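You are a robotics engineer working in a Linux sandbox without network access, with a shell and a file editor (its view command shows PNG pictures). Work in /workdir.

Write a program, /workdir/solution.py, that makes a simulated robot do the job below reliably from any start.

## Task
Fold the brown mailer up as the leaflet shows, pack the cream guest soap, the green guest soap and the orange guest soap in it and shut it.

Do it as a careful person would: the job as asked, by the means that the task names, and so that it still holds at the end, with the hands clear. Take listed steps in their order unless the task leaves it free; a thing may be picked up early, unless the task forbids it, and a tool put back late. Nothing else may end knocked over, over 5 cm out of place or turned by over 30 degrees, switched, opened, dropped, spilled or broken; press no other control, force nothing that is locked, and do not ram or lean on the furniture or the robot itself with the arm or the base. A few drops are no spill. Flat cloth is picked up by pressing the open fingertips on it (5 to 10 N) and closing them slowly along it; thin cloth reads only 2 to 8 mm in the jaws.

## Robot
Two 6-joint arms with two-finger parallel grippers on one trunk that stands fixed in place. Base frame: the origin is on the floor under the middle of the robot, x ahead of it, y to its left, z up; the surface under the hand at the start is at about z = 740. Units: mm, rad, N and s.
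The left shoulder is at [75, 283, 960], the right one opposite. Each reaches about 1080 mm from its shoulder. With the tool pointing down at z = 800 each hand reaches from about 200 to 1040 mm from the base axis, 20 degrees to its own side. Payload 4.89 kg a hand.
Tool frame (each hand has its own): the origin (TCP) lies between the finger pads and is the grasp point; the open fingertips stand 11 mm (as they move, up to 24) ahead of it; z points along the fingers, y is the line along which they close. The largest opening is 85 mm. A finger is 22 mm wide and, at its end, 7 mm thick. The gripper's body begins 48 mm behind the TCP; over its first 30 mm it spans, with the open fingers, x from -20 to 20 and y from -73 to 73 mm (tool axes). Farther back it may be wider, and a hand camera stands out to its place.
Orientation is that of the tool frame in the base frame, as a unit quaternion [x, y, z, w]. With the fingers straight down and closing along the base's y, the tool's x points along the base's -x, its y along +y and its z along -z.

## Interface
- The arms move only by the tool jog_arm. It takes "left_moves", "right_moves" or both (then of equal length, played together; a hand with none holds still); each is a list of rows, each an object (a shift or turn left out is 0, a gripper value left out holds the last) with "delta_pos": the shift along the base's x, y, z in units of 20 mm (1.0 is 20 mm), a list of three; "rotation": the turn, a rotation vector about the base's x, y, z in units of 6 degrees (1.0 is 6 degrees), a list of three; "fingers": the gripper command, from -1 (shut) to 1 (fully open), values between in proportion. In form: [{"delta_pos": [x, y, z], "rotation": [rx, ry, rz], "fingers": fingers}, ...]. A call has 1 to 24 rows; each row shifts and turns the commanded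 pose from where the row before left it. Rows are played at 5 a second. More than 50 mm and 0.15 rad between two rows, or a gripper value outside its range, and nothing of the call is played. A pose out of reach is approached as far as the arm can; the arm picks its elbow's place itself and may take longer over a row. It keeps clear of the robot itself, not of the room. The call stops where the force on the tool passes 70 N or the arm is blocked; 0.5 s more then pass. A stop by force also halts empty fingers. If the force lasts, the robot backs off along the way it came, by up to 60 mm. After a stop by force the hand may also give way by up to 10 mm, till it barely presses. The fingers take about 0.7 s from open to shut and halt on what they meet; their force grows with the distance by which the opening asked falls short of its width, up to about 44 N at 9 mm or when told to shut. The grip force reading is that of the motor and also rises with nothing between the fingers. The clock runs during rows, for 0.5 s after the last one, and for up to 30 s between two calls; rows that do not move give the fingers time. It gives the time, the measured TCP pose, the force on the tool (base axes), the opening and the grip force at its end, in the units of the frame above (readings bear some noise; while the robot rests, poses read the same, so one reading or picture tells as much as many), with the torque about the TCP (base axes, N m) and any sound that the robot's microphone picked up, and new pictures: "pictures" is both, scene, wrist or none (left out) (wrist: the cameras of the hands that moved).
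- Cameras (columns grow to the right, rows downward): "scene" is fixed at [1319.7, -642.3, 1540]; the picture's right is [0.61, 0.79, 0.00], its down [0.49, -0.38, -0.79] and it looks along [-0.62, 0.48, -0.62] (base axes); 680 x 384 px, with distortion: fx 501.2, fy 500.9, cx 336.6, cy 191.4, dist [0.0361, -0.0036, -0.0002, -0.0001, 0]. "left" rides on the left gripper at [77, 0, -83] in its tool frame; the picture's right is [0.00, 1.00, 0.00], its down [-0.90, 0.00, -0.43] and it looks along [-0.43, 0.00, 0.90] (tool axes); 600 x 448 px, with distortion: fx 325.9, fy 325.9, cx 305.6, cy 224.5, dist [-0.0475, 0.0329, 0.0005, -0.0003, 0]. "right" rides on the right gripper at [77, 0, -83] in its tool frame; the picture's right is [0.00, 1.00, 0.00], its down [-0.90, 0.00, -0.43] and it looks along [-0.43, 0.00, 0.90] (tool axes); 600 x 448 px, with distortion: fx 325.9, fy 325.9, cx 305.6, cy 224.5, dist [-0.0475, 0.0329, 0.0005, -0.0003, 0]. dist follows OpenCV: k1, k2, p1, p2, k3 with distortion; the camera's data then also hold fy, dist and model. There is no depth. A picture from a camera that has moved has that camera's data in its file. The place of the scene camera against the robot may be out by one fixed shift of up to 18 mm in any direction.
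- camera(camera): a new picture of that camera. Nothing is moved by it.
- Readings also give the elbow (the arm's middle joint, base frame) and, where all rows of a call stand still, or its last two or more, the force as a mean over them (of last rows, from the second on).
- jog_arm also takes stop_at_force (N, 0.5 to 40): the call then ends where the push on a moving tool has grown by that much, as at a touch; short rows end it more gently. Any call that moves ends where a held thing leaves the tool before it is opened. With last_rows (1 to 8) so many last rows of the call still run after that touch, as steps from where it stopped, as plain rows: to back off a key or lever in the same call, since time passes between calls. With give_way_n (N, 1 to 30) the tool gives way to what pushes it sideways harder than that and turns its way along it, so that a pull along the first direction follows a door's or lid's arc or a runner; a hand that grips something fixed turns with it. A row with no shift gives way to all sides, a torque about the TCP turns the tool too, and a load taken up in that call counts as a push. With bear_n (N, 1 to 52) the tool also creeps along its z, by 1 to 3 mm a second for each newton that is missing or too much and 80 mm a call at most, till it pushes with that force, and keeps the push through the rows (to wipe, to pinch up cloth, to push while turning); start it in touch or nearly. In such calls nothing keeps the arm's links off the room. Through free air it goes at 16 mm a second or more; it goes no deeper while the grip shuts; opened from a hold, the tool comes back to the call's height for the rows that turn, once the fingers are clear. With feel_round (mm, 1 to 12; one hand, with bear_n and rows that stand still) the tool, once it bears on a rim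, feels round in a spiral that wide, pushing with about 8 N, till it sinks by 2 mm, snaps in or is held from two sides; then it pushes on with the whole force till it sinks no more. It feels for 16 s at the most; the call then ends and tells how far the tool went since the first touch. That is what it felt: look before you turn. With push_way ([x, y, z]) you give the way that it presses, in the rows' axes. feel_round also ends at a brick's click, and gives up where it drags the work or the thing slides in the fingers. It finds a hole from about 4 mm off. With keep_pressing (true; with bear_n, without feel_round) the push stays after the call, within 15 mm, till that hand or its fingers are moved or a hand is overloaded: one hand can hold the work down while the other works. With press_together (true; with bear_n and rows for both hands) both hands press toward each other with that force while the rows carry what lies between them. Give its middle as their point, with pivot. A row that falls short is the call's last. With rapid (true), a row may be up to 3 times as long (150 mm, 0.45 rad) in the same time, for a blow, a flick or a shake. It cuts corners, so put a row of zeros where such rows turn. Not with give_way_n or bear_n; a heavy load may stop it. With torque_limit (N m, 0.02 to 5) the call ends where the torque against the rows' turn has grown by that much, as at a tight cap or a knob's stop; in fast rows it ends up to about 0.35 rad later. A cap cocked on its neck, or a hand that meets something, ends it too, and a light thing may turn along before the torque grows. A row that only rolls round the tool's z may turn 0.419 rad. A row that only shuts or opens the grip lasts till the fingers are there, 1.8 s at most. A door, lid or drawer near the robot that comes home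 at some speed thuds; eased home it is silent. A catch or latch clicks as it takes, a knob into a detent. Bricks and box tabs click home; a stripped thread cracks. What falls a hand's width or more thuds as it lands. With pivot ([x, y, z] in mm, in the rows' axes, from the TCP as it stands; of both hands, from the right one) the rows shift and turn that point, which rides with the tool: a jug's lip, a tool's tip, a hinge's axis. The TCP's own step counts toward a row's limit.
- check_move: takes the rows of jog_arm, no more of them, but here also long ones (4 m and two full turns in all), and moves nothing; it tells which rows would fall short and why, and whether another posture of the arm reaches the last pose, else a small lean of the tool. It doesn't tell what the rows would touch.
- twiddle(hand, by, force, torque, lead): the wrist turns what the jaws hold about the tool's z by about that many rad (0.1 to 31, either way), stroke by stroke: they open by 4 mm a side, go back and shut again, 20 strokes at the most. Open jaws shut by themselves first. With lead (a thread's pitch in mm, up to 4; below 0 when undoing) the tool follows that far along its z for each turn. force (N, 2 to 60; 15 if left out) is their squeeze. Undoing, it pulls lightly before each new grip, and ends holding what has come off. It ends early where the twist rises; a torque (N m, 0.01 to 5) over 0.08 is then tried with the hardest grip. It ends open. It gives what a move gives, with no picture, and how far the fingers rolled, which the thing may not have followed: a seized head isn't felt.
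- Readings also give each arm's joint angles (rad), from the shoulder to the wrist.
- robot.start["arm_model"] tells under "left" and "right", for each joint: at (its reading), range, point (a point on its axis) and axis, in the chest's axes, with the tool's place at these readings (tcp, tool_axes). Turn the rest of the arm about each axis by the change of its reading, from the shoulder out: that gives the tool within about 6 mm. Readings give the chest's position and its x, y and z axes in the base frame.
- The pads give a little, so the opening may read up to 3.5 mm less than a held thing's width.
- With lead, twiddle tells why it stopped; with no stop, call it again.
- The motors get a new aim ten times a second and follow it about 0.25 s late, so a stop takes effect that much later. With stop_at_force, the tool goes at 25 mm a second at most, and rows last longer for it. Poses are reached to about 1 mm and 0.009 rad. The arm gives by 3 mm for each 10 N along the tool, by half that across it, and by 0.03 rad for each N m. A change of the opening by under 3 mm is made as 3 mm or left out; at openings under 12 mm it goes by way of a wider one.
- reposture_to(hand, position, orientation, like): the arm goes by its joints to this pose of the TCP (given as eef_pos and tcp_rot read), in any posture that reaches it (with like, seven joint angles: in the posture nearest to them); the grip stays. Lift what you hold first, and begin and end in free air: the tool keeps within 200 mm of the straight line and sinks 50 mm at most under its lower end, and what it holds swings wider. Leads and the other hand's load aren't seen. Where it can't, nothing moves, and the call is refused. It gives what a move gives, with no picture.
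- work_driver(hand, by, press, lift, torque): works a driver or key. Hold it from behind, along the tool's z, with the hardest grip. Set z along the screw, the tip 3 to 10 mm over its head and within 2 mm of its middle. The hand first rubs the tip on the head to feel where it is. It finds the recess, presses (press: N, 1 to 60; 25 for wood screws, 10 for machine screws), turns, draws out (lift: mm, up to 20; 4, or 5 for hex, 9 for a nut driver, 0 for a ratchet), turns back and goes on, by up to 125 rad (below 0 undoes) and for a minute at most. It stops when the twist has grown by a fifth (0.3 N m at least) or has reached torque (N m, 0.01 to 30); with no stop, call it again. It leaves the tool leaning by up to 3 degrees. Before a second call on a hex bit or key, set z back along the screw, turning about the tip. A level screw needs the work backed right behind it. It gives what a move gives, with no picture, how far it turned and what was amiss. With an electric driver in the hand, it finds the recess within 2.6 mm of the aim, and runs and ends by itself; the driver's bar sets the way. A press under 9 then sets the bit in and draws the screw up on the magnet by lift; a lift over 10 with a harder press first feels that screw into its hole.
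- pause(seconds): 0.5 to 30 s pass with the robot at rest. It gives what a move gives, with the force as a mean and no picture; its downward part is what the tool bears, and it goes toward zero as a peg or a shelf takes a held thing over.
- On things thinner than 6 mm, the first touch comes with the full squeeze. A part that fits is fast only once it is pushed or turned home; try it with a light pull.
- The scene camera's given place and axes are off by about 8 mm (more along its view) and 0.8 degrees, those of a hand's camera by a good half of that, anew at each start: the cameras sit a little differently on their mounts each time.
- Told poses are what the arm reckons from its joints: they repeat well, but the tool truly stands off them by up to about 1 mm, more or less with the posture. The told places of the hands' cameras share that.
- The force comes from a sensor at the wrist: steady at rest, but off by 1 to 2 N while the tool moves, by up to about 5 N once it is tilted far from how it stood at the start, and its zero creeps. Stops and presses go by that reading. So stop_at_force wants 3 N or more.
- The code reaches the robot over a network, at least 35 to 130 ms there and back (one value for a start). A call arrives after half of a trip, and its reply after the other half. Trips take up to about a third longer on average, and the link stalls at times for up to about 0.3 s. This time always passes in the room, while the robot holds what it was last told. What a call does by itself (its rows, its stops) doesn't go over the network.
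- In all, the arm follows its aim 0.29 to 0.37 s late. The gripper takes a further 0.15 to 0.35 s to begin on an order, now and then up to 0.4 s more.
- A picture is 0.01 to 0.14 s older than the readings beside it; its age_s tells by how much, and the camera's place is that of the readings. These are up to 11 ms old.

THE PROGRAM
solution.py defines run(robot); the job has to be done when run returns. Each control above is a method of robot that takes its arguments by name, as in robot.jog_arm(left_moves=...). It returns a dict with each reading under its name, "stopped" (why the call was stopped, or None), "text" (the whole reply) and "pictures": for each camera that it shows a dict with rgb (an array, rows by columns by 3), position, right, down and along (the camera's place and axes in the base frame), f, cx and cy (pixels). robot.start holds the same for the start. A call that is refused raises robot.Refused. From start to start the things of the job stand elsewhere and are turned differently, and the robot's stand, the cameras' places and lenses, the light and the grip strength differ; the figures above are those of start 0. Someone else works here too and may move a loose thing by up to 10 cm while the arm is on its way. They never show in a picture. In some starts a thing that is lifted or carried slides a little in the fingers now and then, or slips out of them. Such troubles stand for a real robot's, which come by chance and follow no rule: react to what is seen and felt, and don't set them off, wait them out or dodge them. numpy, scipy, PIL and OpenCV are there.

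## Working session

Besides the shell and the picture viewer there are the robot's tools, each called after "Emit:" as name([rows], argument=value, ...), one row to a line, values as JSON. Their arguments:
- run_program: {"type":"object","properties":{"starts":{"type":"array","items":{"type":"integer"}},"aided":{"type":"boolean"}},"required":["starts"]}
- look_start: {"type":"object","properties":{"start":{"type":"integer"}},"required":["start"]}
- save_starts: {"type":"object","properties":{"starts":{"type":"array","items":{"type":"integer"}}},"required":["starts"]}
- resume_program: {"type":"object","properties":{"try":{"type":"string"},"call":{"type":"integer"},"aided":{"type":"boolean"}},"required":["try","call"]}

Start 0 reads:
time: 0.0
left_eef_pos: [632.2, 348.9, 1025.6]
left_tcp_rot: [0.0, 1.0, -0.001, 0.0]
left_force: [0.0, 0.0, 0.0]
left_ft_torque: [0.0, 0.0, 0.0]
left_grip_width: 85.2
left_gripper_force: 0.0
left_joint angles: [-0.112, 0.199, 0.0, 1.653, 1.852, 1.569, -0.112]
left_elbow: [143.9, 422.0, 1376.9]
right_eef_pos: [626.5, -137.0, 1073.4]
right_tcp_rot: [0.0, 1.0, 0.0, 0.0]
right_force: [0.0, 0.0, 0.0]
right_ft_torque: [0.0, 0.0, 0.0]
right_grip_width: 85.2
right_gripper_force: 0.1
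right_joint angles: [0.25, 0.311, 0.0, 1.386, 1.696, 1.571, 0.251]
right_elbow: [184.1, -380.9, 1365.1]
chest position: [-0.1, -0.1, 960.2]
chest axes: [[1.0, -0.0002, 0.0], [0.0002, 1.0, 0.0], [0.0, 0.0, 1.0]]
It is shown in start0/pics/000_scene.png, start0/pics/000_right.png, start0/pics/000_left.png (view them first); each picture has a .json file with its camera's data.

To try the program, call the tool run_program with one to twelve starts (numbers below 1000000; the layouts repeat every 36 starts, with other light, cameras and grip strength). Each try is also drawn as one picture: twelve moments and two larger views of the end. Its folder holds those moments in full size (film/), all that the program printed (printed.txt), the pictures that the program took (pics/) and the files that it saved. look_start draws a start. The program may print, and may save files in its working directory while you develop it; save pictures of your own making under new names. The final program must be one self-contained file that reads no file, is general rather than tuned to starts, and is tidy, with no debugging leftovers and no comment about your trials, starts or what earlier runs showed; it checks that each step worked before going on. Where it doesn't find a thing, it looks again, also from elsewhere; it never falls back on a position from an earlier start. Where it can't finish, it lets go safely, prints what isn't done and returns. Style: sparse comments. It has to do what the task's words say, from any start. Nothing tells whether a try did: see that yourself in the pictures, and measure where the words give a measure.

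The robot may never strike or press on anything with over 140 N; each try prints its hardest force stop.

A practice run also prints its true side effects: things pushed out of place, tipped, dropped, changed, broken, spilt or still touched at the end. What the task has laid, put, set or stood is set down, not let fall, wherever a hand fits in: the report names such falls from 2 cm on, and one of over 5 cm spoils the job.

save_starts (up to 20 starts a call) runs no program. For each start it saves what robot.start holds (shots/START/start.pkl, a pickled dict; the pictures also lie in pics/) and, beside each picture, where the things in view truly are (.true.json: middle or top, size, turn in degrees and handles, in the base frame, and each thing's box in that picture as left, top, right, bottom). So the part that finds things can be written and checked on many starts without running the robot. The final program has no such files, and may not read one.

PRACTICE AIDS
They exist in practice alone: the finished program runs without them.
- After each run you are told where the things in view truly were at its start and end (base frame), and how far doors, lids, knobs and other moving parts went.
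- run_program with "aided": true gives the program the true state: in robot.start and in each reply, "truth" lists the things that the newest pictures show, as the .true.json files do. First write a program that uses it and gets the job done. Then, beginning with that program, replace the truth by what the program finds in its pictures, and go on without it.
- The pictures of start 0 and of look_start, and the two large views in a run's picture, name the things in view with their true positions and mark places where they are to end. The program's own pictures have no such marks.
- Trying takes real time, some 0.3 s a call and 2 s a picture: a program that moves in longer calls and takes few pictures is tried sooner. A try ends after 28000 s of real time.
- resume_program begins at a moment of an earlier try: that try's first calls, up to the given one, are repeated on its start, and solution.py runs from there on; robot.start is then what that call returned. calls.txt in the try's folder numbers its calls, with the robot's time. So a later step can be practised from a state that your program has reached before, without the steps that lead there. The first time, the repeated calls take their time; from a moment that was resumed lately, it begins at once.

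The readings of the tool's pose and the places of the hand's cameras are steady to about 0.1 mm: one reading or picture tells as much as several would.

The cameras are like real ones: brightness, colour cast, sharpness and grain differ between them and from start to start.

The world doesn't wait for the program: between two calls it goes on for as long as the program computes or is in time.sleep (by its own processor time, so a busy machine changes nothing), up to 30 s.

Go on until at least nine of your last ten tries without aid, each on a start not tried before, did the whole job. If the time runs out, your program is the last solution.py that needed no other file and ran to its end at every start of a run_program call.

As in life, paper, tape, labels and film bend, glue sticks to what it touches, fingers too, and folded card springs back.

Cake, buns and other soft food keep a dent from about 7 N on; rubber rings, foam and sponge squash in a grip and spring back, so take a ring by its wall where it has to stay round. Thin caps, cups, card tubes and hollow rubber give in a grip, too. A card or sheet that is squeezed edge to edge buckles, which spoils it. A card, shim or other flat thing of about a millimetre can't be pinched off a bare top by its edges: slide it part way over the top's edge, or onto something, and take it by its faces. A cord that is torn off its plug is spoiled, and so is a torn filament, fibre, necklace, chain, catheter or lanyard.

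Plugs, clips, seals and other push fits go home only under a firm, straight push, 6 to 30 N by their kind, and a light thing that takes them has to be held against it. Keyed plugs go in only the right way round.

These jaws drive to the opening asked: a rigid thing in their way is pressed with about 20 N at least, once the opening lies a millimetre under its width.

```bash
cd /workdir; ls -laR . | head -50; cat start0/pics/*.json; nproc; free -g; python3 -V
```

```text
.:
total 16
drwxr-xr-x  4 agent agent 4096 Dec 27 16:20 .
drwxr-xr-x 22 root  root  4096 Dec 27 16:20 ..
drwxr-xr-x  2 agent agent 4096 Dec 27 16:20 pics
drwxr-xr-x  3 agent agent 4096 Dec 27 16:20 start0

./pics:
total 8
drwxr-xr-x 2 agent agent 4096 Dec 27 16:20 .
drwxr-xr-x 4 agent agent 4096 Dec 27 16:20 ..

./start0:
total 12
drwxr-xr-x 3 agent agent 4096 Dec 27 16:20 .
drwxr-xr-x 4 agent agent 4096 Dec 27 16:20 ..
drwxr-xr-x 2 agent agent 4096 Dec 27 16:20 pics

./start0/pics:
total 1132
drwxr-xr-x 2 agent agent   4096 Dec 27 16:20 .
drwxr-xr-x 3 agent agent   4096 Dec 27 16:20 ..
-rw-r--r-- 1 agent agent    268 Jan  1  1970 000_left.json
-rw-r--r-- 1 agent agent 402856 Jan  1  1970 000_left.png
-rw-r--r-- 1 agent agent    273 Jan  1  1970 000_right.json
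-rw-r--r-- 1 agent agent 325008 Jan  1  1970 000_right.png
-rw-r--r-- 1 agent agent    276 Jan  1  1970 000_scene.json
-rw-r--r-- 1 agent agent 404545 Jan  1  1970 000_scene.png
{"position": [555.0, 348.9, 1108.6], "right": [-0.0002, 1.0, 0.0009], "down": [0.9028, -0.0002, 0.43], "along": [0.43, 0.0008, -0.9028], "f": 325.9, "cx": 305.6, "cy": 224.5, "fy": 325.9, "dist": [-0.0475, 0.0329, 0.0005, -0.0003, 0], "model": "radial", "age_s": 0.05}{"position": [548.7, -135.9, 1155.6], "right": [0.0006, 1.0, 0.0016], "down": [0.9031, -0.0012, 0.4294], "along": [0.4294, 0.0012, -0.9031], "f": 325.9, "cx": 305.6, "cy": 224.5, "fy": 325.9, "dist": [-0.0475, 0.0329, 0.0005, -0.0003, 0], "model": "radial", "age_s": 0.051}{"position": [1319.7, -642.3, 1540.0], "right": [0.6103, 0.7922, 0.0], "down": [0.4877, -0.3757, -0.788], "along": [-0.6243, 0.4809, -0.6156], "f": 501.2, "cx": 336.6, "cy": 191.4, "fy": 500.9, "dist": [0.0361, -0.0036, -0.0002, -0.0001, 0], "model": "radial", "age_s": 0.039}2
               total        used        free      shared  buff/cache   available
Mem:               3           0           3           0           0           3
Swap:              0           0           0
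Python 3.13.15
```

View /workdir/start0/pics/000_scene.png

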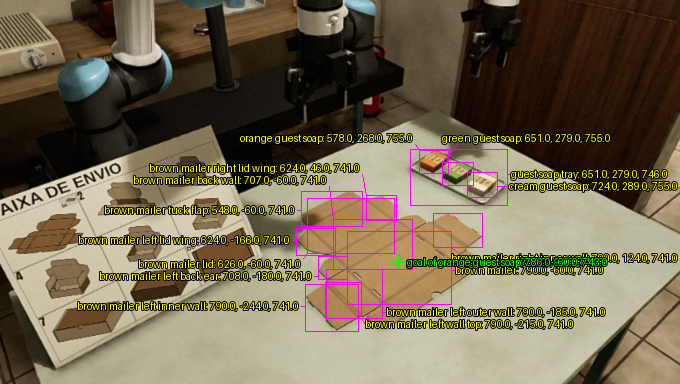

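View /workdir/start0/pics/000_right.png

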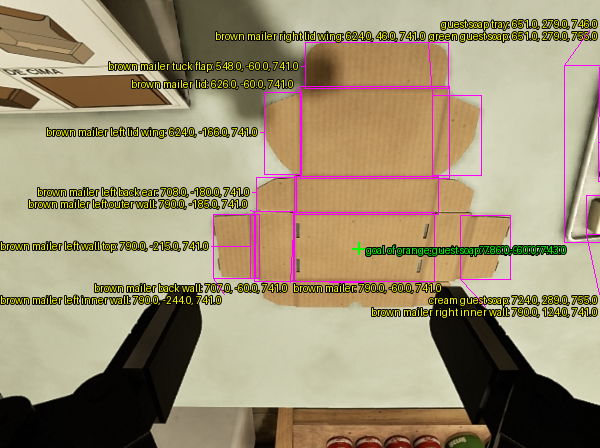

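View /workdir/start0/pics/000_left.png

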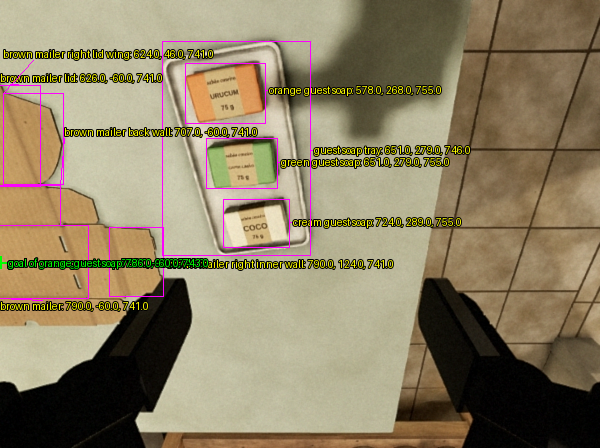

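Emit:
save_starts(starts=[0,1,2,3,4,5,6,7,8,9,10,11,12,13,14,15,16,17,18,19])

```text
shots/0: start.pkl, pics/000_scene.true.json, pics/000_right.true.json, pics/000_left.true.json
shots/1: start.pkl, pics/000_scene.true.json, pics/000_right.true.json, pics/000_left.true.json
shots/2: start.pkl, pics/000_scene.true.json, pics/000_right.true.json, pics/000_left.true.json
shots/3: start.pkl, pics/000_scene.true.json, pics/000_right.true.json, pics/000_left.true.json
shots/4: start.pkl, pics/000_scene.true.json, pics/000_right.true.json, pics/000_left.true.json
shots/5: start.pkl, pics/000_scene.true.json, pics/000_right.true.json, pics/000_left.true.json
shots/6: start.pkl, pics/000_scene.true.json, pics/000_right.true.json, pics/000_left.true.json
shots/7: start.pkl, pics/000_scene.true.json, pics/000_right.true.json, pics/000_left.true.json
shots/8: start.pkl, pics/000_scene.true.json, pics/000_right.true.json, pics/000_left.true.json
shots/9: start.pkl, pics/000_scene.true.json, pics/000_right.true.json, pics/000_left.true.json
shots/10: start.pkl, pics/000_scene.true.json, pics/000_right.true.json, pics/000_left.true.json
shots/11: start.pkl, pics/000_scene.true.json, pics/000_right.true.json, pics/000_left.true.json
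shots/12: start.pkl, pics/000_scene.true.json, pics/000_right.true.json, pics/000_left.true.json
shots/13: start.pkl, pics/000_scene.true.json, pics/000_right.true.json, pics/000_left.true.json
shots/14: start.pkl, pics/000_scene.true.json, pics/000_right.true.json, pics/000_left.true.json
shots/15: start.pkl, pics/000_scene.true.json, pics/000_right.true.json, pics/000_left.true.json
shots/16: start.pkl, pics/000_scene.true.json, pics/000_right.true.json, pics/000_left.true.json
shots/17: start.pkl, pics/000_scene.true.json, pics/000_right.true.json, pics/000_left.true.json
shots/18: start.pkl, pics/000_scene.true.json, pics/000_right.true.json, pics/000_left.true.json
shots/19: start.pkl, pics/000_scene.true.json, pics/000_right.true.json, pics/000_left.true.json
```

Emit:
save_starts(starts=[20,21,22,23,24,25,26,27,28,29,30,31,32,33,34,35])

```text
shots/20: start.pkl, pics/000_scene.true.json, pics/000_right.true.json, pics/000_left.true.json
shots/21: start.pkl, pics/000_scene.true.json, pics/000_right.true.json, pics/000_left.true.json
shots/22: start.pkl, pics/000_scene.true.json, pics/000_right.true.json, pics/000_left.true.json
shots/23: start.pkl, pics/000_scene.true.json, pics/000_right.true.json, pics/000_left.true.json
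shots/24: start.pkl, pics/000_scene.true.json, pics/000_right.true.json, pics/000_left.true.json
shots/25: start.pkl, pics/000_scene.true.json, pics/000_right.true.json, pics/000_left.true.json
shots/26: start.pkl, pics/000_scene.true.json, pics/000_right.true.json, pics/000_left.true.json
shots/27: start.pkl, pics/000_scene.true.json, pics/000_right.true.json, pics/000_left.true.json
shots/28: start.pkl, pics/000_scene.true.json, pics/000_right.true.json, pics/000_left.true.json
shots/29: start.pkl, pics/000_scene.true.json, pics/000_right.true.json, pics/000_left.true.json
shots/30: start.pkl, pics/000_scene.true.json, pics/000_right.true.json, pics/000_left.true.json
shots/31: start.pkl, pics/000_scene.true.json, pics/000_right.true.json, pics/000_left.true.json
shots/32: start.pkl, pics/000_scene.true.json, pics/000_right.true.json, pics/000_left.true.json
shots/33: start.pkl, pics/000_scene.true.json, pics/000_right.true.json, pics/000_left.true.json
shots/34: start.pkl, pics/000_scene.true.json, pics/000_right.true.json, pics/000_left.true.json
shots/35: start.pkl, pics/000_scene.true.json, pics/000_right.true.json, pics/000_left.true.json
```

```bash
cd /workdir; ls -R shots/0; cat shots/0/pics/000_scene.true.json; echo; cat shots/0/pics/000_right.true.json; echo; python3 -c "
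import pickle
d=pickle.load(open('shots/0/start.pkl','rb'))
for k,v in d.items():
    if k=='pictures':
        for c,p in v.items(): print(c,{a:(b if a!='rgb' else b.shape) for a,b in p.items()})
    else: print(k,repr(v))
"
```

```text
shots/0:
pics
start.pkl

shots/0/pics:
000_left.json
000_left.png
000_left.true.json
000_right.json
000_right.png
000_right.true.json
000_scene.json
000_scene.png
000_scene.true.json
{"time_s": 0.0, "things": [{"name": "brown mailer", "centre": [790.0, -60.0, 741.0], "size": [196.0, 113.0, 3.0], "yaw": 90.0, "tilt": 0, "foot_top_z": [740.0, 743.0], "box": [347, 231, 451, 304]}, {"name": "cream guest soap", "centre": [724.0, 289.0, 755.0], "size": [70.0, 46.0, 22.0], "yaw": 100.0, "tilt": 0, "foot_top_z": [744.0, 766.0], "box": [467, 172, 497, 197]}, {"name": "brown mailer inside", "top": [786.0, -60.0, 743.0], "size": [152.0, 86.0], "yaw": 90.0}, {"name": "green guest soap", "centre": [651.0, 279.0, 755.0], "size": [70.0, 46.0, 22.0], "yaw": 95.0, "tilt": 0, "foot_top_z": [744.0, 766.0], "box": [442, 162, 473, 185]}, {"name": "orange guest soap", "centre": [578.0, 268.0, 755.0], "size": [70.0, 46.0, 22.0], "yaw": 99.0, "tilt": 0, "foot_top_z": [744.0, 766.0], "box": [419, 150, 448, 173]}, {"name": "guest soap tray", "centre": [651.0, 279.0, 746.0], "size": [120.0, 230.0, 12.0], "yaw": 98.0, "tilt": 0, "foot_top_z": [740.0, 752.0], "box": [410, 149, 507, 205]}, {"name": "brown mailer left lid wing", "centre": [624.0, -166.0, 741.0], "handles": [[612.0, -183.0, 741.0]], "moves": "turns", "axis": [-1.0, 0.0, 0.0], "pivot": [627.0, -147.0, 741.0], "now": 0.0, "shut_open": [90.0, 0.0], "box": [296, 228, 335, 255]}, {"name": "brown mailer lid", "centre": [626.0, -60.0, 741.0], "moves": "turns", "axis": [0.0, 1.0, 0.0], "pivot": [680.0, -60.0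, 741.0], "now": -0.0, "shut_open": [90.0, 0.0], "box": [307, 198, 394, 253]}, {"name": "brown mailer left back ear", "centre": [708.0, -180.0, 741.0], "handles": [[712.0, -200.0, 741.0]], "moves": "turns", "axis": [-1.0, 0.0, 0.0], "pivot": [706.0, -155.0, 741.0], "now": 0.0, "shut_open": [90.0, 0.0], "box": [318, 256, 347, 279]}, {"name": "brown mailer tuck flap", "centre": [548.0, -60.0, 741.0], "handles": [[533.0, -60.0, 741.0]], "moves": "turns", "axis": [0.0, 1.0, 0.0], "pivot": [571.0, -60.0, 741.0], "now": -0.0, "shut_open": [90.0, 0.0], "box": [301, 191, 362, 226]}, {"name": "brown mailer back wall", "centre": [707.0, -60.0, 741.0], "moves": "turns", "axis": [0.0, 1.0, 0.0], "pivot": [733.0, -60.0, 741.0], "now": -0.0, "shut_open": [90.0, 0.0], "box": [333, 219, 412, 269]}, {"name": "brown mailer left outer wall", "centre": [790.0, -185.0, 741.0], "moves": "turns", "axis": [-1.0, 0.0, 0.0], "pivot": [790.0, -158.0, 741.0], "now": -0.0, "shut_open": [90.0, 0.0], "box": [326, 269, 382, 318]}, {"name": "brown mailer left wall top", "centre": [790.0, -215.0, 741.0], "moves": "turns", "axis": [-1.0, 0.0, 0.0], "pivot": [790.0, -211.0, 741.0], "now": 0.0, "shut_open": [90.0, 0.0], "box": [325, 282, 361, 318]}, {"name": "brown mailer right lid wing", "centre": [624.0, 46.0, 741.0], "handles": [[612.0, 63.0, 741.0]], "moves": "turns", "axis": [1.0, 0.0, 0.0], "pivot": [627.0, 27.0, 741.0], "now": 0.0, "shut_open": [90.0, 0.0], "box": [366, 195, 396, 220]}, {"name": "brown mailer left inner wall", "centre": [790.0, -244.0, 741.0], "handles": [[790.0, -263.0, 741.0]], "moves": "turns", "axis": [-1.0, 0.0, 0.0], "pivot": [790.0, -218.0, 741.0], "now": 0.0, "shut_open": [90.0, 0.0], "box": [305, 284, 358, 331]}, {"name": "brown mailer right inner wall", "centre": [790.0, 124.0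, 741.0], "handles": [[790.0, 142.0, 741.0]], "moves": "turns", "axis": [1.0, 0.0, 0.0], "pivot": [790.0, 98.0, 741.0], "now": 0.0, "shut_open": [90.0, 0.0], "box": [433, 213, 482, 247]}]}
{"time_s": 0.0, "things": [{"name": "brown mailer", "centre": [790.0, -60.0, 741.0], "size": [196.0, 113.0, 3.0], "yaw": 90.0, "tilt": 0, "foot_top_z": [740.0, 743.0], "box": [293, 212, 434, 281]}, {"name": "cream guest soap", "centre": [724.0, 289.0, 755.0], "size": [70.0, 46.0, 22.0], "yaw": 100.0, "tilt": 0, "foot_top_z": [744.0, 766.0], "box": [586, 195, 613, 234]}, {"name": "brown mailer inside", "top": [786.0, -60.0, 743.0], "size": [152.0, 86.0], "yaw": 90.0}, {"name": "green guest soap", "centre": [651.0, 279.0, 755.0], "size": [70.0, 46.0, 22.0], "yaw": 95.0, "tilt": 0, "foot_top_z": [744.0, 766.0], "box": [598, 142, 613, 181]}, {"name": "orange guest soap", "centre": [578.0, 268.0, 755.0], "size": [70.0, 46.0, 22.0], "yaw": 99.0, "tilt": 0, "foot_top_z": [744.0, 766.0]}, {"name": "guest soap tray", "centre": [651.0, 279.0, 746.0], "size": [120.0, 230.0, 12.0], "yaw": 98.0, "tilt": 0, "foot_top_z": [740.0, 752.0], "box": [564, 65, 614, 242]}, {"name": "brown mailer left lid wing", "centre": [624.0, -166.0, 741.0], "handles": [[612.0, -183.0, 741.0]], "moves": "turns", "axis": [-1.0, 0.0, 0.0], "pivot": [627.0, -147.0, 741.0], "now": 0.0, "shut_open": [90.0, 0.0], "box": [264, 92, 301, 174]}, {"name": "brown mailer lid", "centre": [626.0, -60.0, 741.0], "moves": "turns", "axis": [0.0, 1.0, 0.0], "pivot": [680.0, -60.0, 741.0], "now": -0.0, "shut_open": [90.0, 0.0], "box": [300, 86, 449, 178]}, {"name": "brown mailer left back ear", "centre": [708.0, -180.0, 741.0], "handles": [[712.0, -200.0, 741.0]], "moves": "turns", "axis": [-1.0, 0.0, 0.0], "pivot": [706.0, -155.0, 741.0],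 "now": 0.0, "shut_open": [90.0, 0.0], "box": [256, 177, 296, 211]}, {"name": "brown mailer tuck flap", "centre": [548.0, -60.0, 741.0], "handles": [[533.0, -60.0, 741.0]], "moves": "turns", "axis": [0.0, 1.0, 0.0], "pivot": [571.0, -60.0, 741.0], "now": -0.0, "shut_open": [90.0, 0.0], "box": [305, 42, 448, 88]}, {"name": "brown mailer back wall", "centre": [707.0, -60.0, 741.0], "moves": "turns", "axis": [0.0, 1.0, 0.0], "pivot": [733.0, -60.0, 741.0], "now": -0.0, "shut_open": [90.0, 0.0], "box": [294, 176, 438, 214]}, {"name": "brown mailer left outer wall", "centre": [790.0, -185.0, 741.0], "moves": "turns", "axis": [-1.0, 0.0, 0.0], "pivot": [790.0, -158.0, 741.0], "now": -0.0, "shut_open": [90.0, 0.0], "box": [254, 211, 294, 281]}, {"name": "brown mailer left wall top", "centre": [790.0, -215.0, 741.0], "moves": "turns", "axis": [-1.0, 0.0, 0.0], "pivot": [790.0, -211.0, 741.0], "now": 0.0, "shut_open": [90.0, 0.0], "box": [250, 214, 259, 278]}, {"name": "brown mailer right lid wing", "centre": [624.0, 46.0, 741.0], "handles": [[612.0, 63.0, 741.0]], "moves": "turns", "axis": [1.0, 0.0, 0.0], "pivot": [627.0, 27.0, 741.0], "now": 0.0, "shut_open": [90.0, 0.0], "box": [432, 95, 481, 175]}, {"name": "brown mailer left inner wall", "centre": [790.0, -244.0, 741.0], "handles": [[790.0, -263.0, 741.0]], "moves": "turns", "axis": [-1.0, 0.0, 0.0], "pivot": [790.0, -218.0, 741.0], "now": 0.0, "shut_open": [90.0, 0.0], "box": [213, 214, 255, 278]}, {"name": "brown mailer right inner wall", "centre": [790.0, 124.0, 741.0], "handles": [[790.0, 142.0, 741.0]], "moves": "turns", "axis": [1.0, 0.0, 0.0], "pivot": [790.0, 98.0, 741.0], "now": 0.0, "shut_open": [90.0, 0.0], "box": [460, 215, 510, 279]}]}
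stopped None
text 'time: 0.0\nleft_eef_pos: [632.2, 348.9, 1025.6]\nleft_tcp_rot: [0.0, 1.0, -0.001, 0.0]\nleft_force: [0.0, 0.0, 0.0]\nleft_ft_torque: [0.0, 0.0, 0.0]\nleft_grip_width: 85.2\nleft_gripper_force: 0.0\nleft_joint angles: [-0.112, 0.199, 0.0, 1.653, 1.852, 1.569, -0.112]\nleft_elbow: [143.9, 422.0, 1376.9]\nright_eef_pos: [626.5, -137.0, 1073.4]\nright_tcp_rot: [0.0, 1.0, 0.0, 0.0]\nright_force: [0.0, 0.0, 0.0]\nright_ft_torque: [0.0, 0.0, 0.0]\nright_grip_width: 85.2\nright_gripper_force: 0.1\nright_joint angles: [0.25, 0.311, 0.0, 1.386, 1.696, 1.571, 0.251]\nright_elbow: [184.1, -380.9, 1365.1]\nchest position: [-0.1, -0.1, 960.2]\nchest axes: [[1.0, -0.0002, 0.0], [0.0002, 1.0, 0.0], [0.0, 0.0, 1.0]]'
time 0.0
left_eef_pos [632.2, 348.9, 1025.6]
left_tcp_rot [0.0, 1.0, -0.001, 0.0]
left_force [0.0, 0.0, 0.0]
left_ft_torque [0.0, 0.0, 0.0]
left_grip_width 85.2
left_gripper_force 0.0
left_joint angles [-0.112, 0.199, 0.0, 1.653, 1.852, 1.569, -0.112]
left_elbow [143.9, 422.0, 1376.9]
right_eef_pos [626.5, -137.0, 1073.4]
right_tcp_rot [0.0, 1.0, 0.0, 0.0]
right_force [0.0, 0.0, 0.0]
right_ft_torque [0.0, 0.0, 0.0]
right_grip_width 85.2
right_gripper_force 0.1
right_joint angles [0.25, 0.311, 0.0, 1.386, 1.696, 1.571, 0.251]
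right_elbow [184.1, -380.9, 1365.1]
chest position [-0.1, -0.1, 960.2]
chest axes [[1.0, -0.0002, 0.0], [0.0002, 1.0, 0.0], [0.0, 0.0, 1.0]]
scene {'position': array([1319.7, -642.3, 1540. ]), 'right': array([0.6103, 0.7922, 0.    ]), 'down': array([ 0.4877, -0.3757, -0.788 ]), 'along': array([-0.6243,  0.4809, -0.6156]), 'f': 501.2, 'cx': 336.6, 'cy': 191.4, 'fy': 500.9, 'dist': array([ 0.0361, -0.0036, -0.0002, -0.0001,  0.    ]), 'model': 'radial', 'age_s': 0.039, 'rgb': (384, 680, 3)}
right {'position': array([ 548.7, -135.9, 1155.6]), 'right': array([6.0e-04, 1.0e+00, 1.6e-03]), 'down': array([ 0.9031, -0.0012,  0.4294]), 'along': array([ 0.4294,  0.0012, -0.9031]), 'f': 325.9, 'cx': 305.6, 'cy': 224.5, 'fy': 325.9, 'dist': array([-0.0475,  0.0329,  0.0005, -0.0003,  0.    ]), 'model': 'radial', 'age_s': 0.051, 'rgb': (448, 600, 3)}
left {'position': array([ 555. ,  348.9, 1108.6]), 'right': array([-2.e-04,  1.e+00,  9.e-04]), 'down': array([ 9.028e-01, -2.000e-04,  4.300e-01]), 'along': array([ 4.300e-01,  8.000e-04, -9.028e-01]), 'f': 325.9, 'cx': 305.6, 'cy': 224.5, 'fy': 325.9, 'dist': array([-0.0475,  0.0329,  0.0005, -0.0003,  0.    ]), 'model': 'radial', 'age_s': 0.05, 'rgb': (448, 600, 3)}
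arm_model {'left': {'at': [-0.1117, 0.19932, 0.0, 1.65318, 1.85249, 1.56975, -0.11118], 'range': [[-2.96706, 2.96706], [-1.65806, 1.95477], [0.0, 0.0], [0.03491, 2.86234], [-1.15192, 4.76475], [-2.96706, 2.96706], [-3.05433, 3.05433]], 'point': [[60.0, 420.0, 0.0], [75.4, 282.9, 0.0], [75.4, 282.9, 0.0], [144.4, 422.4, 416.6], [518.6, 464.4, 307.6], [532.8, 338.2, 307.6], [632.2, 349.2, 207.6]], 'axis': [[0.0, 0.0, -1.0], [-0.1114, 0.9938, 0.0], [0.0, 0.0, 0.0], [-0.1114, 0.9938, 0.0], [0.1114, -0.9938, 0.0], [0.9938, 0.1114, 0.0001], [-0.0002, 0.001, 1.0]], 'slides': [False, False, False, False, False, False, False], 'tcp': [632.2, 349.1, 65.6], 'tool_axes': [[-1.0, -0.0005, -0.0002], [-0.0005, 1.0, -0.001], [0.0002, -0.001, -1.0]]}, 'right': {'at': [0.25045, 0.31119, 0.0, 1.38509, 1.69594, 1.57097, 0.2508], 'range': [[-2.96706, 2.96706], [-1.65806, 1.95477], [0.0, 0.0], [0.03491, 2.86234], [-1.15192, 4.76475], [-2.96706, 2.96706], [-3.05433, 3.05433]], 'point': [[60.0, -420.0, 0.0], [25.8, -286.3, 0.0], [25.8, -286.3, 0.0], [184.3, -381.0, 404.6], [561.1, -284.6, 355.5], [529.6, -161.6, 355.5], [626.5, -136.8, 255.5]], 'axis': [[0.0, 0.0, 1.0], [-0.2478, 0.9688, 0.0], [0.0, 0.0, 0.0], [-0.2478, 0.9688, 0.0], [0.2478, -0.9688, 0.0], [-0.9688, -0.2478, 0.0003], [-0.0003, -0.0002, -1.0]], 'slides': [False, False, False, False, False, False, False], 'tcp': [626.5, -136.8, 113.5], 'tool_axes': [[-1.0, 0.0003, 0.0003], [0.0003, 1.0, -0.0002], [-0.0003, -0.0002, -1.0]]}}
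```

```bash
cd /workdir; mkdir -p v; python3 -c "
from PIL import Image
for c in ['scene','right','left']:
    im=Image.open(f'shots/0/pics/000_{c}.png'); im.resize((im.width*2,im.height*2),Image.LANCZOS).save(f'v/{c}.png')
W=Image.new('RGB',(680*3,384*4))
for i in range(12):
    W.paste(Image.open(f'shots/{i}/pics/000_scene.png'),((i%3)*680,(i//3)*384))
W.save('v/m.png')
"
python3 -c "
import json,pickle
for s in range(36):
    T={}
    for c in ['scene','right','left']:
        for t in json.load(open(f'shots/{s}/pics/000_{c}.true.json'))['things']: T[t['name']]=t
    d=pickle.load(open(f'shots/{s}/start.pkl','rb'))
    m=T['brown mailer']; l=T.get('brown mailer lid',{})
    tr=T.get('guest soap tray',{})
    print(s,m['centre'],m['size'],m['yaw'],l.get('centre'),'tray',tr.get('centre'),tr.get('yaw'),[ (k[:5],v['centre'],v['yaw'],v['size']) for k,v in T.items() if k.endswith('soap')][:1],d['left_eef_pos'],d['right_eef_pos'],[k for k in T if not k.startswith('brown mailer') and 'soap' not in k])
"
```

```text
0 [790.0, -60.0, 741.0] [196.0, 113.0, 3.0] 90.0 [626.0, -60.0, 741.0] tray [651.0, 279.0, 746.0] 98.0 [('cream', [724.0, 289.0, 755.0], 100.0, [70.0, 46.0, 22.0])] [632.2, 348.9, 1025.6] [626.5, -137.0, 1073.4] []
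1 [740.0, -60.0, 741.0] [196.0, 113.0, 3.0] 90.0 [576.0, -60.0, 741.0] tray None None [('cream', [869.0, 247.0, 755.0], 45.0, [70.0, 46.0, 22.0])] [636.8, 400.0, 1064.8] [630.0, -152.0, 996.2] []
2 [890.0, -160.0, 741.0] [196.0, 113.0, 3.0] 90.0 [725.0, -160.0, 741.0] tray [818.0, 230.0, 746.0] -28.0 [('cream', [783.0, 165.0, 755.0], -26.0, [70.0, 46.0, 22.0])] [592.2, 246.7, 1060.2] [653.9, -294.5, 1078.9] ['mailer leaflet']
3 [790.0, -60.0, 741.0] [196.0, 113.0, 3.0] 90.0 [626.0, -60.0, 741.0] tray [805.0, 295.0, 746.0] 120.0 [('cream', [869.0, 333.0, 755.0], 122.0, [70.0, 46.0, 22.0])] [617.0, 339.6, 985.4] [540.1, -149.7, 1006.9] []
4 [840.0, -260.0, 741.0] [196.0, 113.0, 3.0] 90.0 [676.0, -260.0, 741.0] tray None None [('cream', [813.0, 47.0, 755.0], -34.0, [70.0, 46.0, 22.0])] [519.0, 211.5, 1059.2] [554.8, -339.3, 1037.9] ['mailer leaflet']
5 [740.0, -60.0, 741.0] [196.0, 113.0, 3.0] 90.0 [576.0, -60.0, 741.0] tray [685.0, 317.0, 746.0] -3.0 [('cream', [680.0, 243.0, 755.0], -1.0, [70.0, 46.0, 22.0])] [626.2, 360.3, 979.9] [537.8, -157.3, 1055.5] []
6 [790.0, -210.0, 741.0] [196.0, 113.0, 3.0] 90.0 [625.0, -210.0, 741.0] tray [867.0, 184.0, 746.0] 37.0 [('cream', [911.0, 125.0, 755.0], 39.0, [70.0, 46.0, 22.0])] [592.2, 224.4, 1030.4] [575.2, -213.7, 1053.1] []
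7 [790.0, -110.0, 741.0] [196.0, 113.0, 3.0] 90.0 [626.0, -110.0, 741.0] tray [675.0, 277.0, 746.0] 137.0 [('cream', [725.0, 332.0, 755.0], 139.0, [70.0, 46.0, 22.0])] [637.8, 339.8, 1055.8] [620.8, -150.3, 1046.7] []
8 [890.0, -210.0, 741.0] [196.0, 113.0, 3.0] 90.0 [726.0, -210.0, 741.0] tray None None [('cream', [917.0, 259.0, 755.0], -179.0, [70.0, 46.0, 22.0])] [528.7, 185.3, 1034.0] [663.8, -368.3, 998.4] ['mailer leaflet']
9 [740.0, -110.0, 741.0] [196.0, 113.0, 3.0] 90.0 [576.0, -110.0, 741.0] tray [814.0, 261.0, 746.0] 20.0 [('cream', [840.0, 192.0, 755.0], 22.0, [70.0, 46.0, 22.0])] [571.3, 294.4, 987.6] [668.3, -280.6, 1045.2] []
10 [740.0, -110.0, 741.0] [196.0, 113.0, 3.0] 90.0 [576.0, -110.0, 741.0] tray [631.0, 292.0, 746.0] 147.0 [('cream', [672.0, 354.0, 755.0], 149.0, [70.0, 46.0, 22.0])] [627.6, 308.4, 1035.7] [627.3, -214.0, 976.1] []
11 [790.0, -160.0, 741.0] [196.0, 113.0, 3.0] 90.0 [625.0, -160.0, 741.0] tray None None [('cream', [751.0, 158.0, 755.0], -75.0, [70.0, 46.0, 22.0])] [512.5, 227.0, 1071.1] [616.9, -287.0, 1022.8] []
12 [840.0, -260.0, 741.0] [196.0, 113.0, 3.0] 90.0 [675.0, -260.0, 741.0] tray [804.0, 106.0, 746.0] -89.0 [('cream', [730.0, 105.0, 755.0], -87.0, [70.0, 46.0, 22.0])] [633.3, 233.9, 1054.9] [566.3, -243.7, 1057.5] []
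13 [740.0, -110.0, 741.0] [196.0, 113.0, 3.0] 90.0 [576.0, -110.0, 741.0] tray [762.0, 291.0, 746.0] -134.0 [('cream', [709.0, 342.0, 755.0], -132.0, [70.0, 46.0, 22.0])] [549.1, 356.8, 998.6] [646.2, -240.5, 1010.4] []
14 [790.0, -210.0, 741.0] [196.0, 113.0, 3.0] 90.0 [625.0, -210.0, 741.0] tray [658.0, 135.0, 746.0] -29.0 [('cream', [622.0, 70.0, 755.0], -27.0, [70.0, 46.0, 22.0])] [602.0, 273.1, 992.1] [592.1, -283.7, 1075.9] []
15 [840.0, -110.0, 741.0] [196.0, 113.0, 3.0] 90.0 [676.0, -110.0, 741.0] tray [929.0, 255.0, 746.0] -96.0 [('cream', [855.0, 263.0, 755.0], -94.0, [70.0, 46.0, 22.0])] [556.8, 333.7, 975.5] [531.9, -176.9, 1078.2] []
16 [790.0, -210.0, 741.0] [196.0, 113.0, 3.0] 90.0 [625.0, -210.0, 741.0] tray None None [('cream', [847.0, 78.0, 755.0], 72.0, [70.0, 46.0, 22.0])] [524.0, 199.0, 1013.4] [610.0, -277.9, 991.7] []
17 [790.0, -210.0, 741.0] [196.0, 113.0, 3.0] 90.0 [625.0, -210.0, 741.0] tray [673.0, 165.0, 746.0] 140.0 [('cream', [720.0, 221.0, 755.0], 142.0, [70.0, 46.0, 22.0])] [678.8, 272.4, 1061.7] [525.3, -195.9, 1046.5] []
18 [790.0, -210.0, 741.0] [196.0, 113.0, 3.0] 90.0 [625.0, -210.0, 741.0] tray [765.0, 164.0, 746.0] -79.0 [('cream', [692.0, 150.0, 755.0], -77.0, [70.0, 46.0, 22.0])] [570.0, 224.7, 1049.6] [630.4, -218.3, 1069.2] []
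19 [840.0, -110.0, 741.0] [196.0, 113.0, 3.0] 90.0 [676.0, -110.0, 741.0] tray [897.0, 280.0, 746.0] 163.0 [('cream', [918.0, 351.0, 755.0], 165.0, [70.0, 46.0, 22.0])] [630.5, 279.4, 974.0] [516.9, -217.5, 1029.6] ['mailer leaflet']
20 [890.0, -210.0, 741.0] [196.0, 113.0, 3.0] 90.0 [726.0, -210.0, 741.0] tray [781.0, 173.0, 746.0] -64.0 [('cream', [715.0, 141.0, 755.0], -62.0, [70.0, 46.0, 22.0])] [537.6, 157.9, 1067.7] [526.8, -189.9, 1062.2] []
21 [790.0, -110.0, 741.0] [196.0, 113.0, 3.0] 90.0 [626.0, -110.0, 741.0] tray [687.0, 295.0, 746.0] 160.0 [('cream', [712.0, 364.0, 755.0], 162.0, [70.0, 46.0, 22.0])] [622.8, 313.7, 1011.1] [607.0, -162.3, 992.3] []
22 [740.0, -60.0, 741.0] [196.0, 113.0, 3.0] 90.0 [576.0, -60.0, 741.0] tray [737.0, 319.0, 746.0] -23.0 [('cream', [708.0, 251.0, 755.0], -21.0, [70.0, 46.0, 22.0])] [575.1, 370.5, 1054.7] [604.3, -157.6, 1068.2] []
23 [840.0, -110.0, 741.0] [196.0, 113.0, 3.0] 90.0 [676.0, -110.0, 741.0] tray None None [('cream', [869.0, 274.0, 755.0], -130.0, [70.0, 46.0, 22.0])] [512.6, 226.4, 1072.6] [712.2, -265.7, 981.0] ['mailer leaflet']
24 [790.0, -110.0, 741.0] [196.0, 113.0, 3.0] 90.0 [626.0, -110.0, 741.0] tray [798.0, 289.0, 746.0] -25.0 [('cream', [766.0, 222.0, 755.0], -23.0, [70.0, 46.0, 22.0])] [588.2, 374.8, 1011.9] [542.7, -140.2, 1053.1] []
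25 [740.0, -110.0, 741.0] [196.0, 113.0, 3.0] 90.0 [576.0, -110.0, 741.0] tray [635.0, 272.0, 746.0] -41.0 [('cream', [586.0, 216.0, 755.0], -39.0, [70.0, 46.0, 22.0])] [572.1, 377.7, 993.6] [638.2, -151.1, 1056.7] []
26 [743.0, -217.0, 741.0] [196.0, 113.0, 3.0] 90.0 [579.0, -218.0, 741.0] tray [637.0, 161.0, 746.0] -73.0 [('cream', [567.0, 140.0, 755.0], -71.0, [70.0, 46.0, 22.0])] [541.2, 146.2, 1013.3] [600.6, -280.1, 1060.3] []
27 [790.0, -60.0, 741.0] [196.0, 113.0, 3.0] 90.0 [626.0, -60.0, 741.0] tray [673.0, 301.0, 746.0] -7.0 [('cream', [664.0, 227.0, 755.0], -5.0, [70.0, 46.0, 22.0])] [593.4, 344.1, 983.4] [539.9, -150.3, 988.5] []
28 [790.0, -260.0, 741.0] [196.0, 113.0, 3.0] 90.0 [625.0, -260.0, 741.0] tray [819.0, 144.0, 746.0] -81.0 [('cream', [746.0, 133.0, 755.0], -79.0, [70.0, 46.0, 22.0])] [551.1, 249.8, 1012.9] [557.8, -248.5, 1024.3] []
29 [790.0, -60.0, 741.0] [196.0, 113.0, 3.0] 90.0 [626.0, -60.0, 741.0] tray [730.0, 270.0, 746.0] -113.0 [('cream', [661.0, 299.0, 755.0], -111.0, [70.0, 46.0, 22.0])] [553.7, 374.3, 1029.0] [626.9, -232.9, 1034.8] ['mailer leaflet']
30 [890.0, -210.0, 741.0] [196.0, 113.0, 3.0] 90.0 [725.0, -210.0, 741.0] tray None None [('cream', [836.0, 92.0, 755.0], -25.0, [70.0, 46.0, 22.0])] [619.0, 277.6, 992.5] [715.9, -354.9, 1009.0] ['mailer leaflet']
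31 [840.0, -110.0, 741.0] [196.0, 113.0, 3.0] 90.0 [676.0, -110.0, 741.0] tray [728.0, 296.0, 746.0] -141.0 [('cream', [681.0, 353.0, 755.0], -139.0, [70.0, 46.0, 22.0])] [677.2, 367.8, 1007.9] [636.0, -169.6, 1020.3] []
32 [840.0, -210.0, 741.0] [196.0, 113.0, 3.0] 90.0 [675.0, -210.0, 741.0] tray [765.0, 170.0, 746.0] -72.0 [('cream', [695.0, 147.0, 755.0], -70.0, [70.0, 46.0, 22.0])] [636.0, 315.6, 1011.1] [561.7, -291.7, 1063.6] ['mailer leaflet']
33 [892.0, -267.0, 741.0] [196.0, 113.0, 3.0] 89.0 [728.0, -265.0, 741.0] tray [886.0, 137.0, 746.0] 75.0 [('cream', [958.0, 118.0, 755.0], 77.0, [70.0, 46.0, 22.0])] [692.3, 311.9, 1032.6] [558.2, -287.7, 1071.8] []
34 [890.0, -110.0, 741.0] [196.0, 113.0, 3.0] 90.0 [726.0, -110.0, 741.0] tray [916.0, 284.0, 746.0] 23.0 [('cream', [945.0, 216.0, 755.0], 25.0, [70.0, 46.0, 22.0])] [631.4, 293.6, 1075.0] [599.2, -142.5, 1071.1] []
35 [790.0, -60.0, 741.0] [196.0, 113.0, 3.0] 90.0 [626.0, -60.0, 741.0] tray None None [('cream', [810.0, 281.0, 755.0], -118.0, [70.0, 46.0, 22.0])] [527.7, 274.0, 1040.0] [549.8, -109.3, 1070.9] []
```

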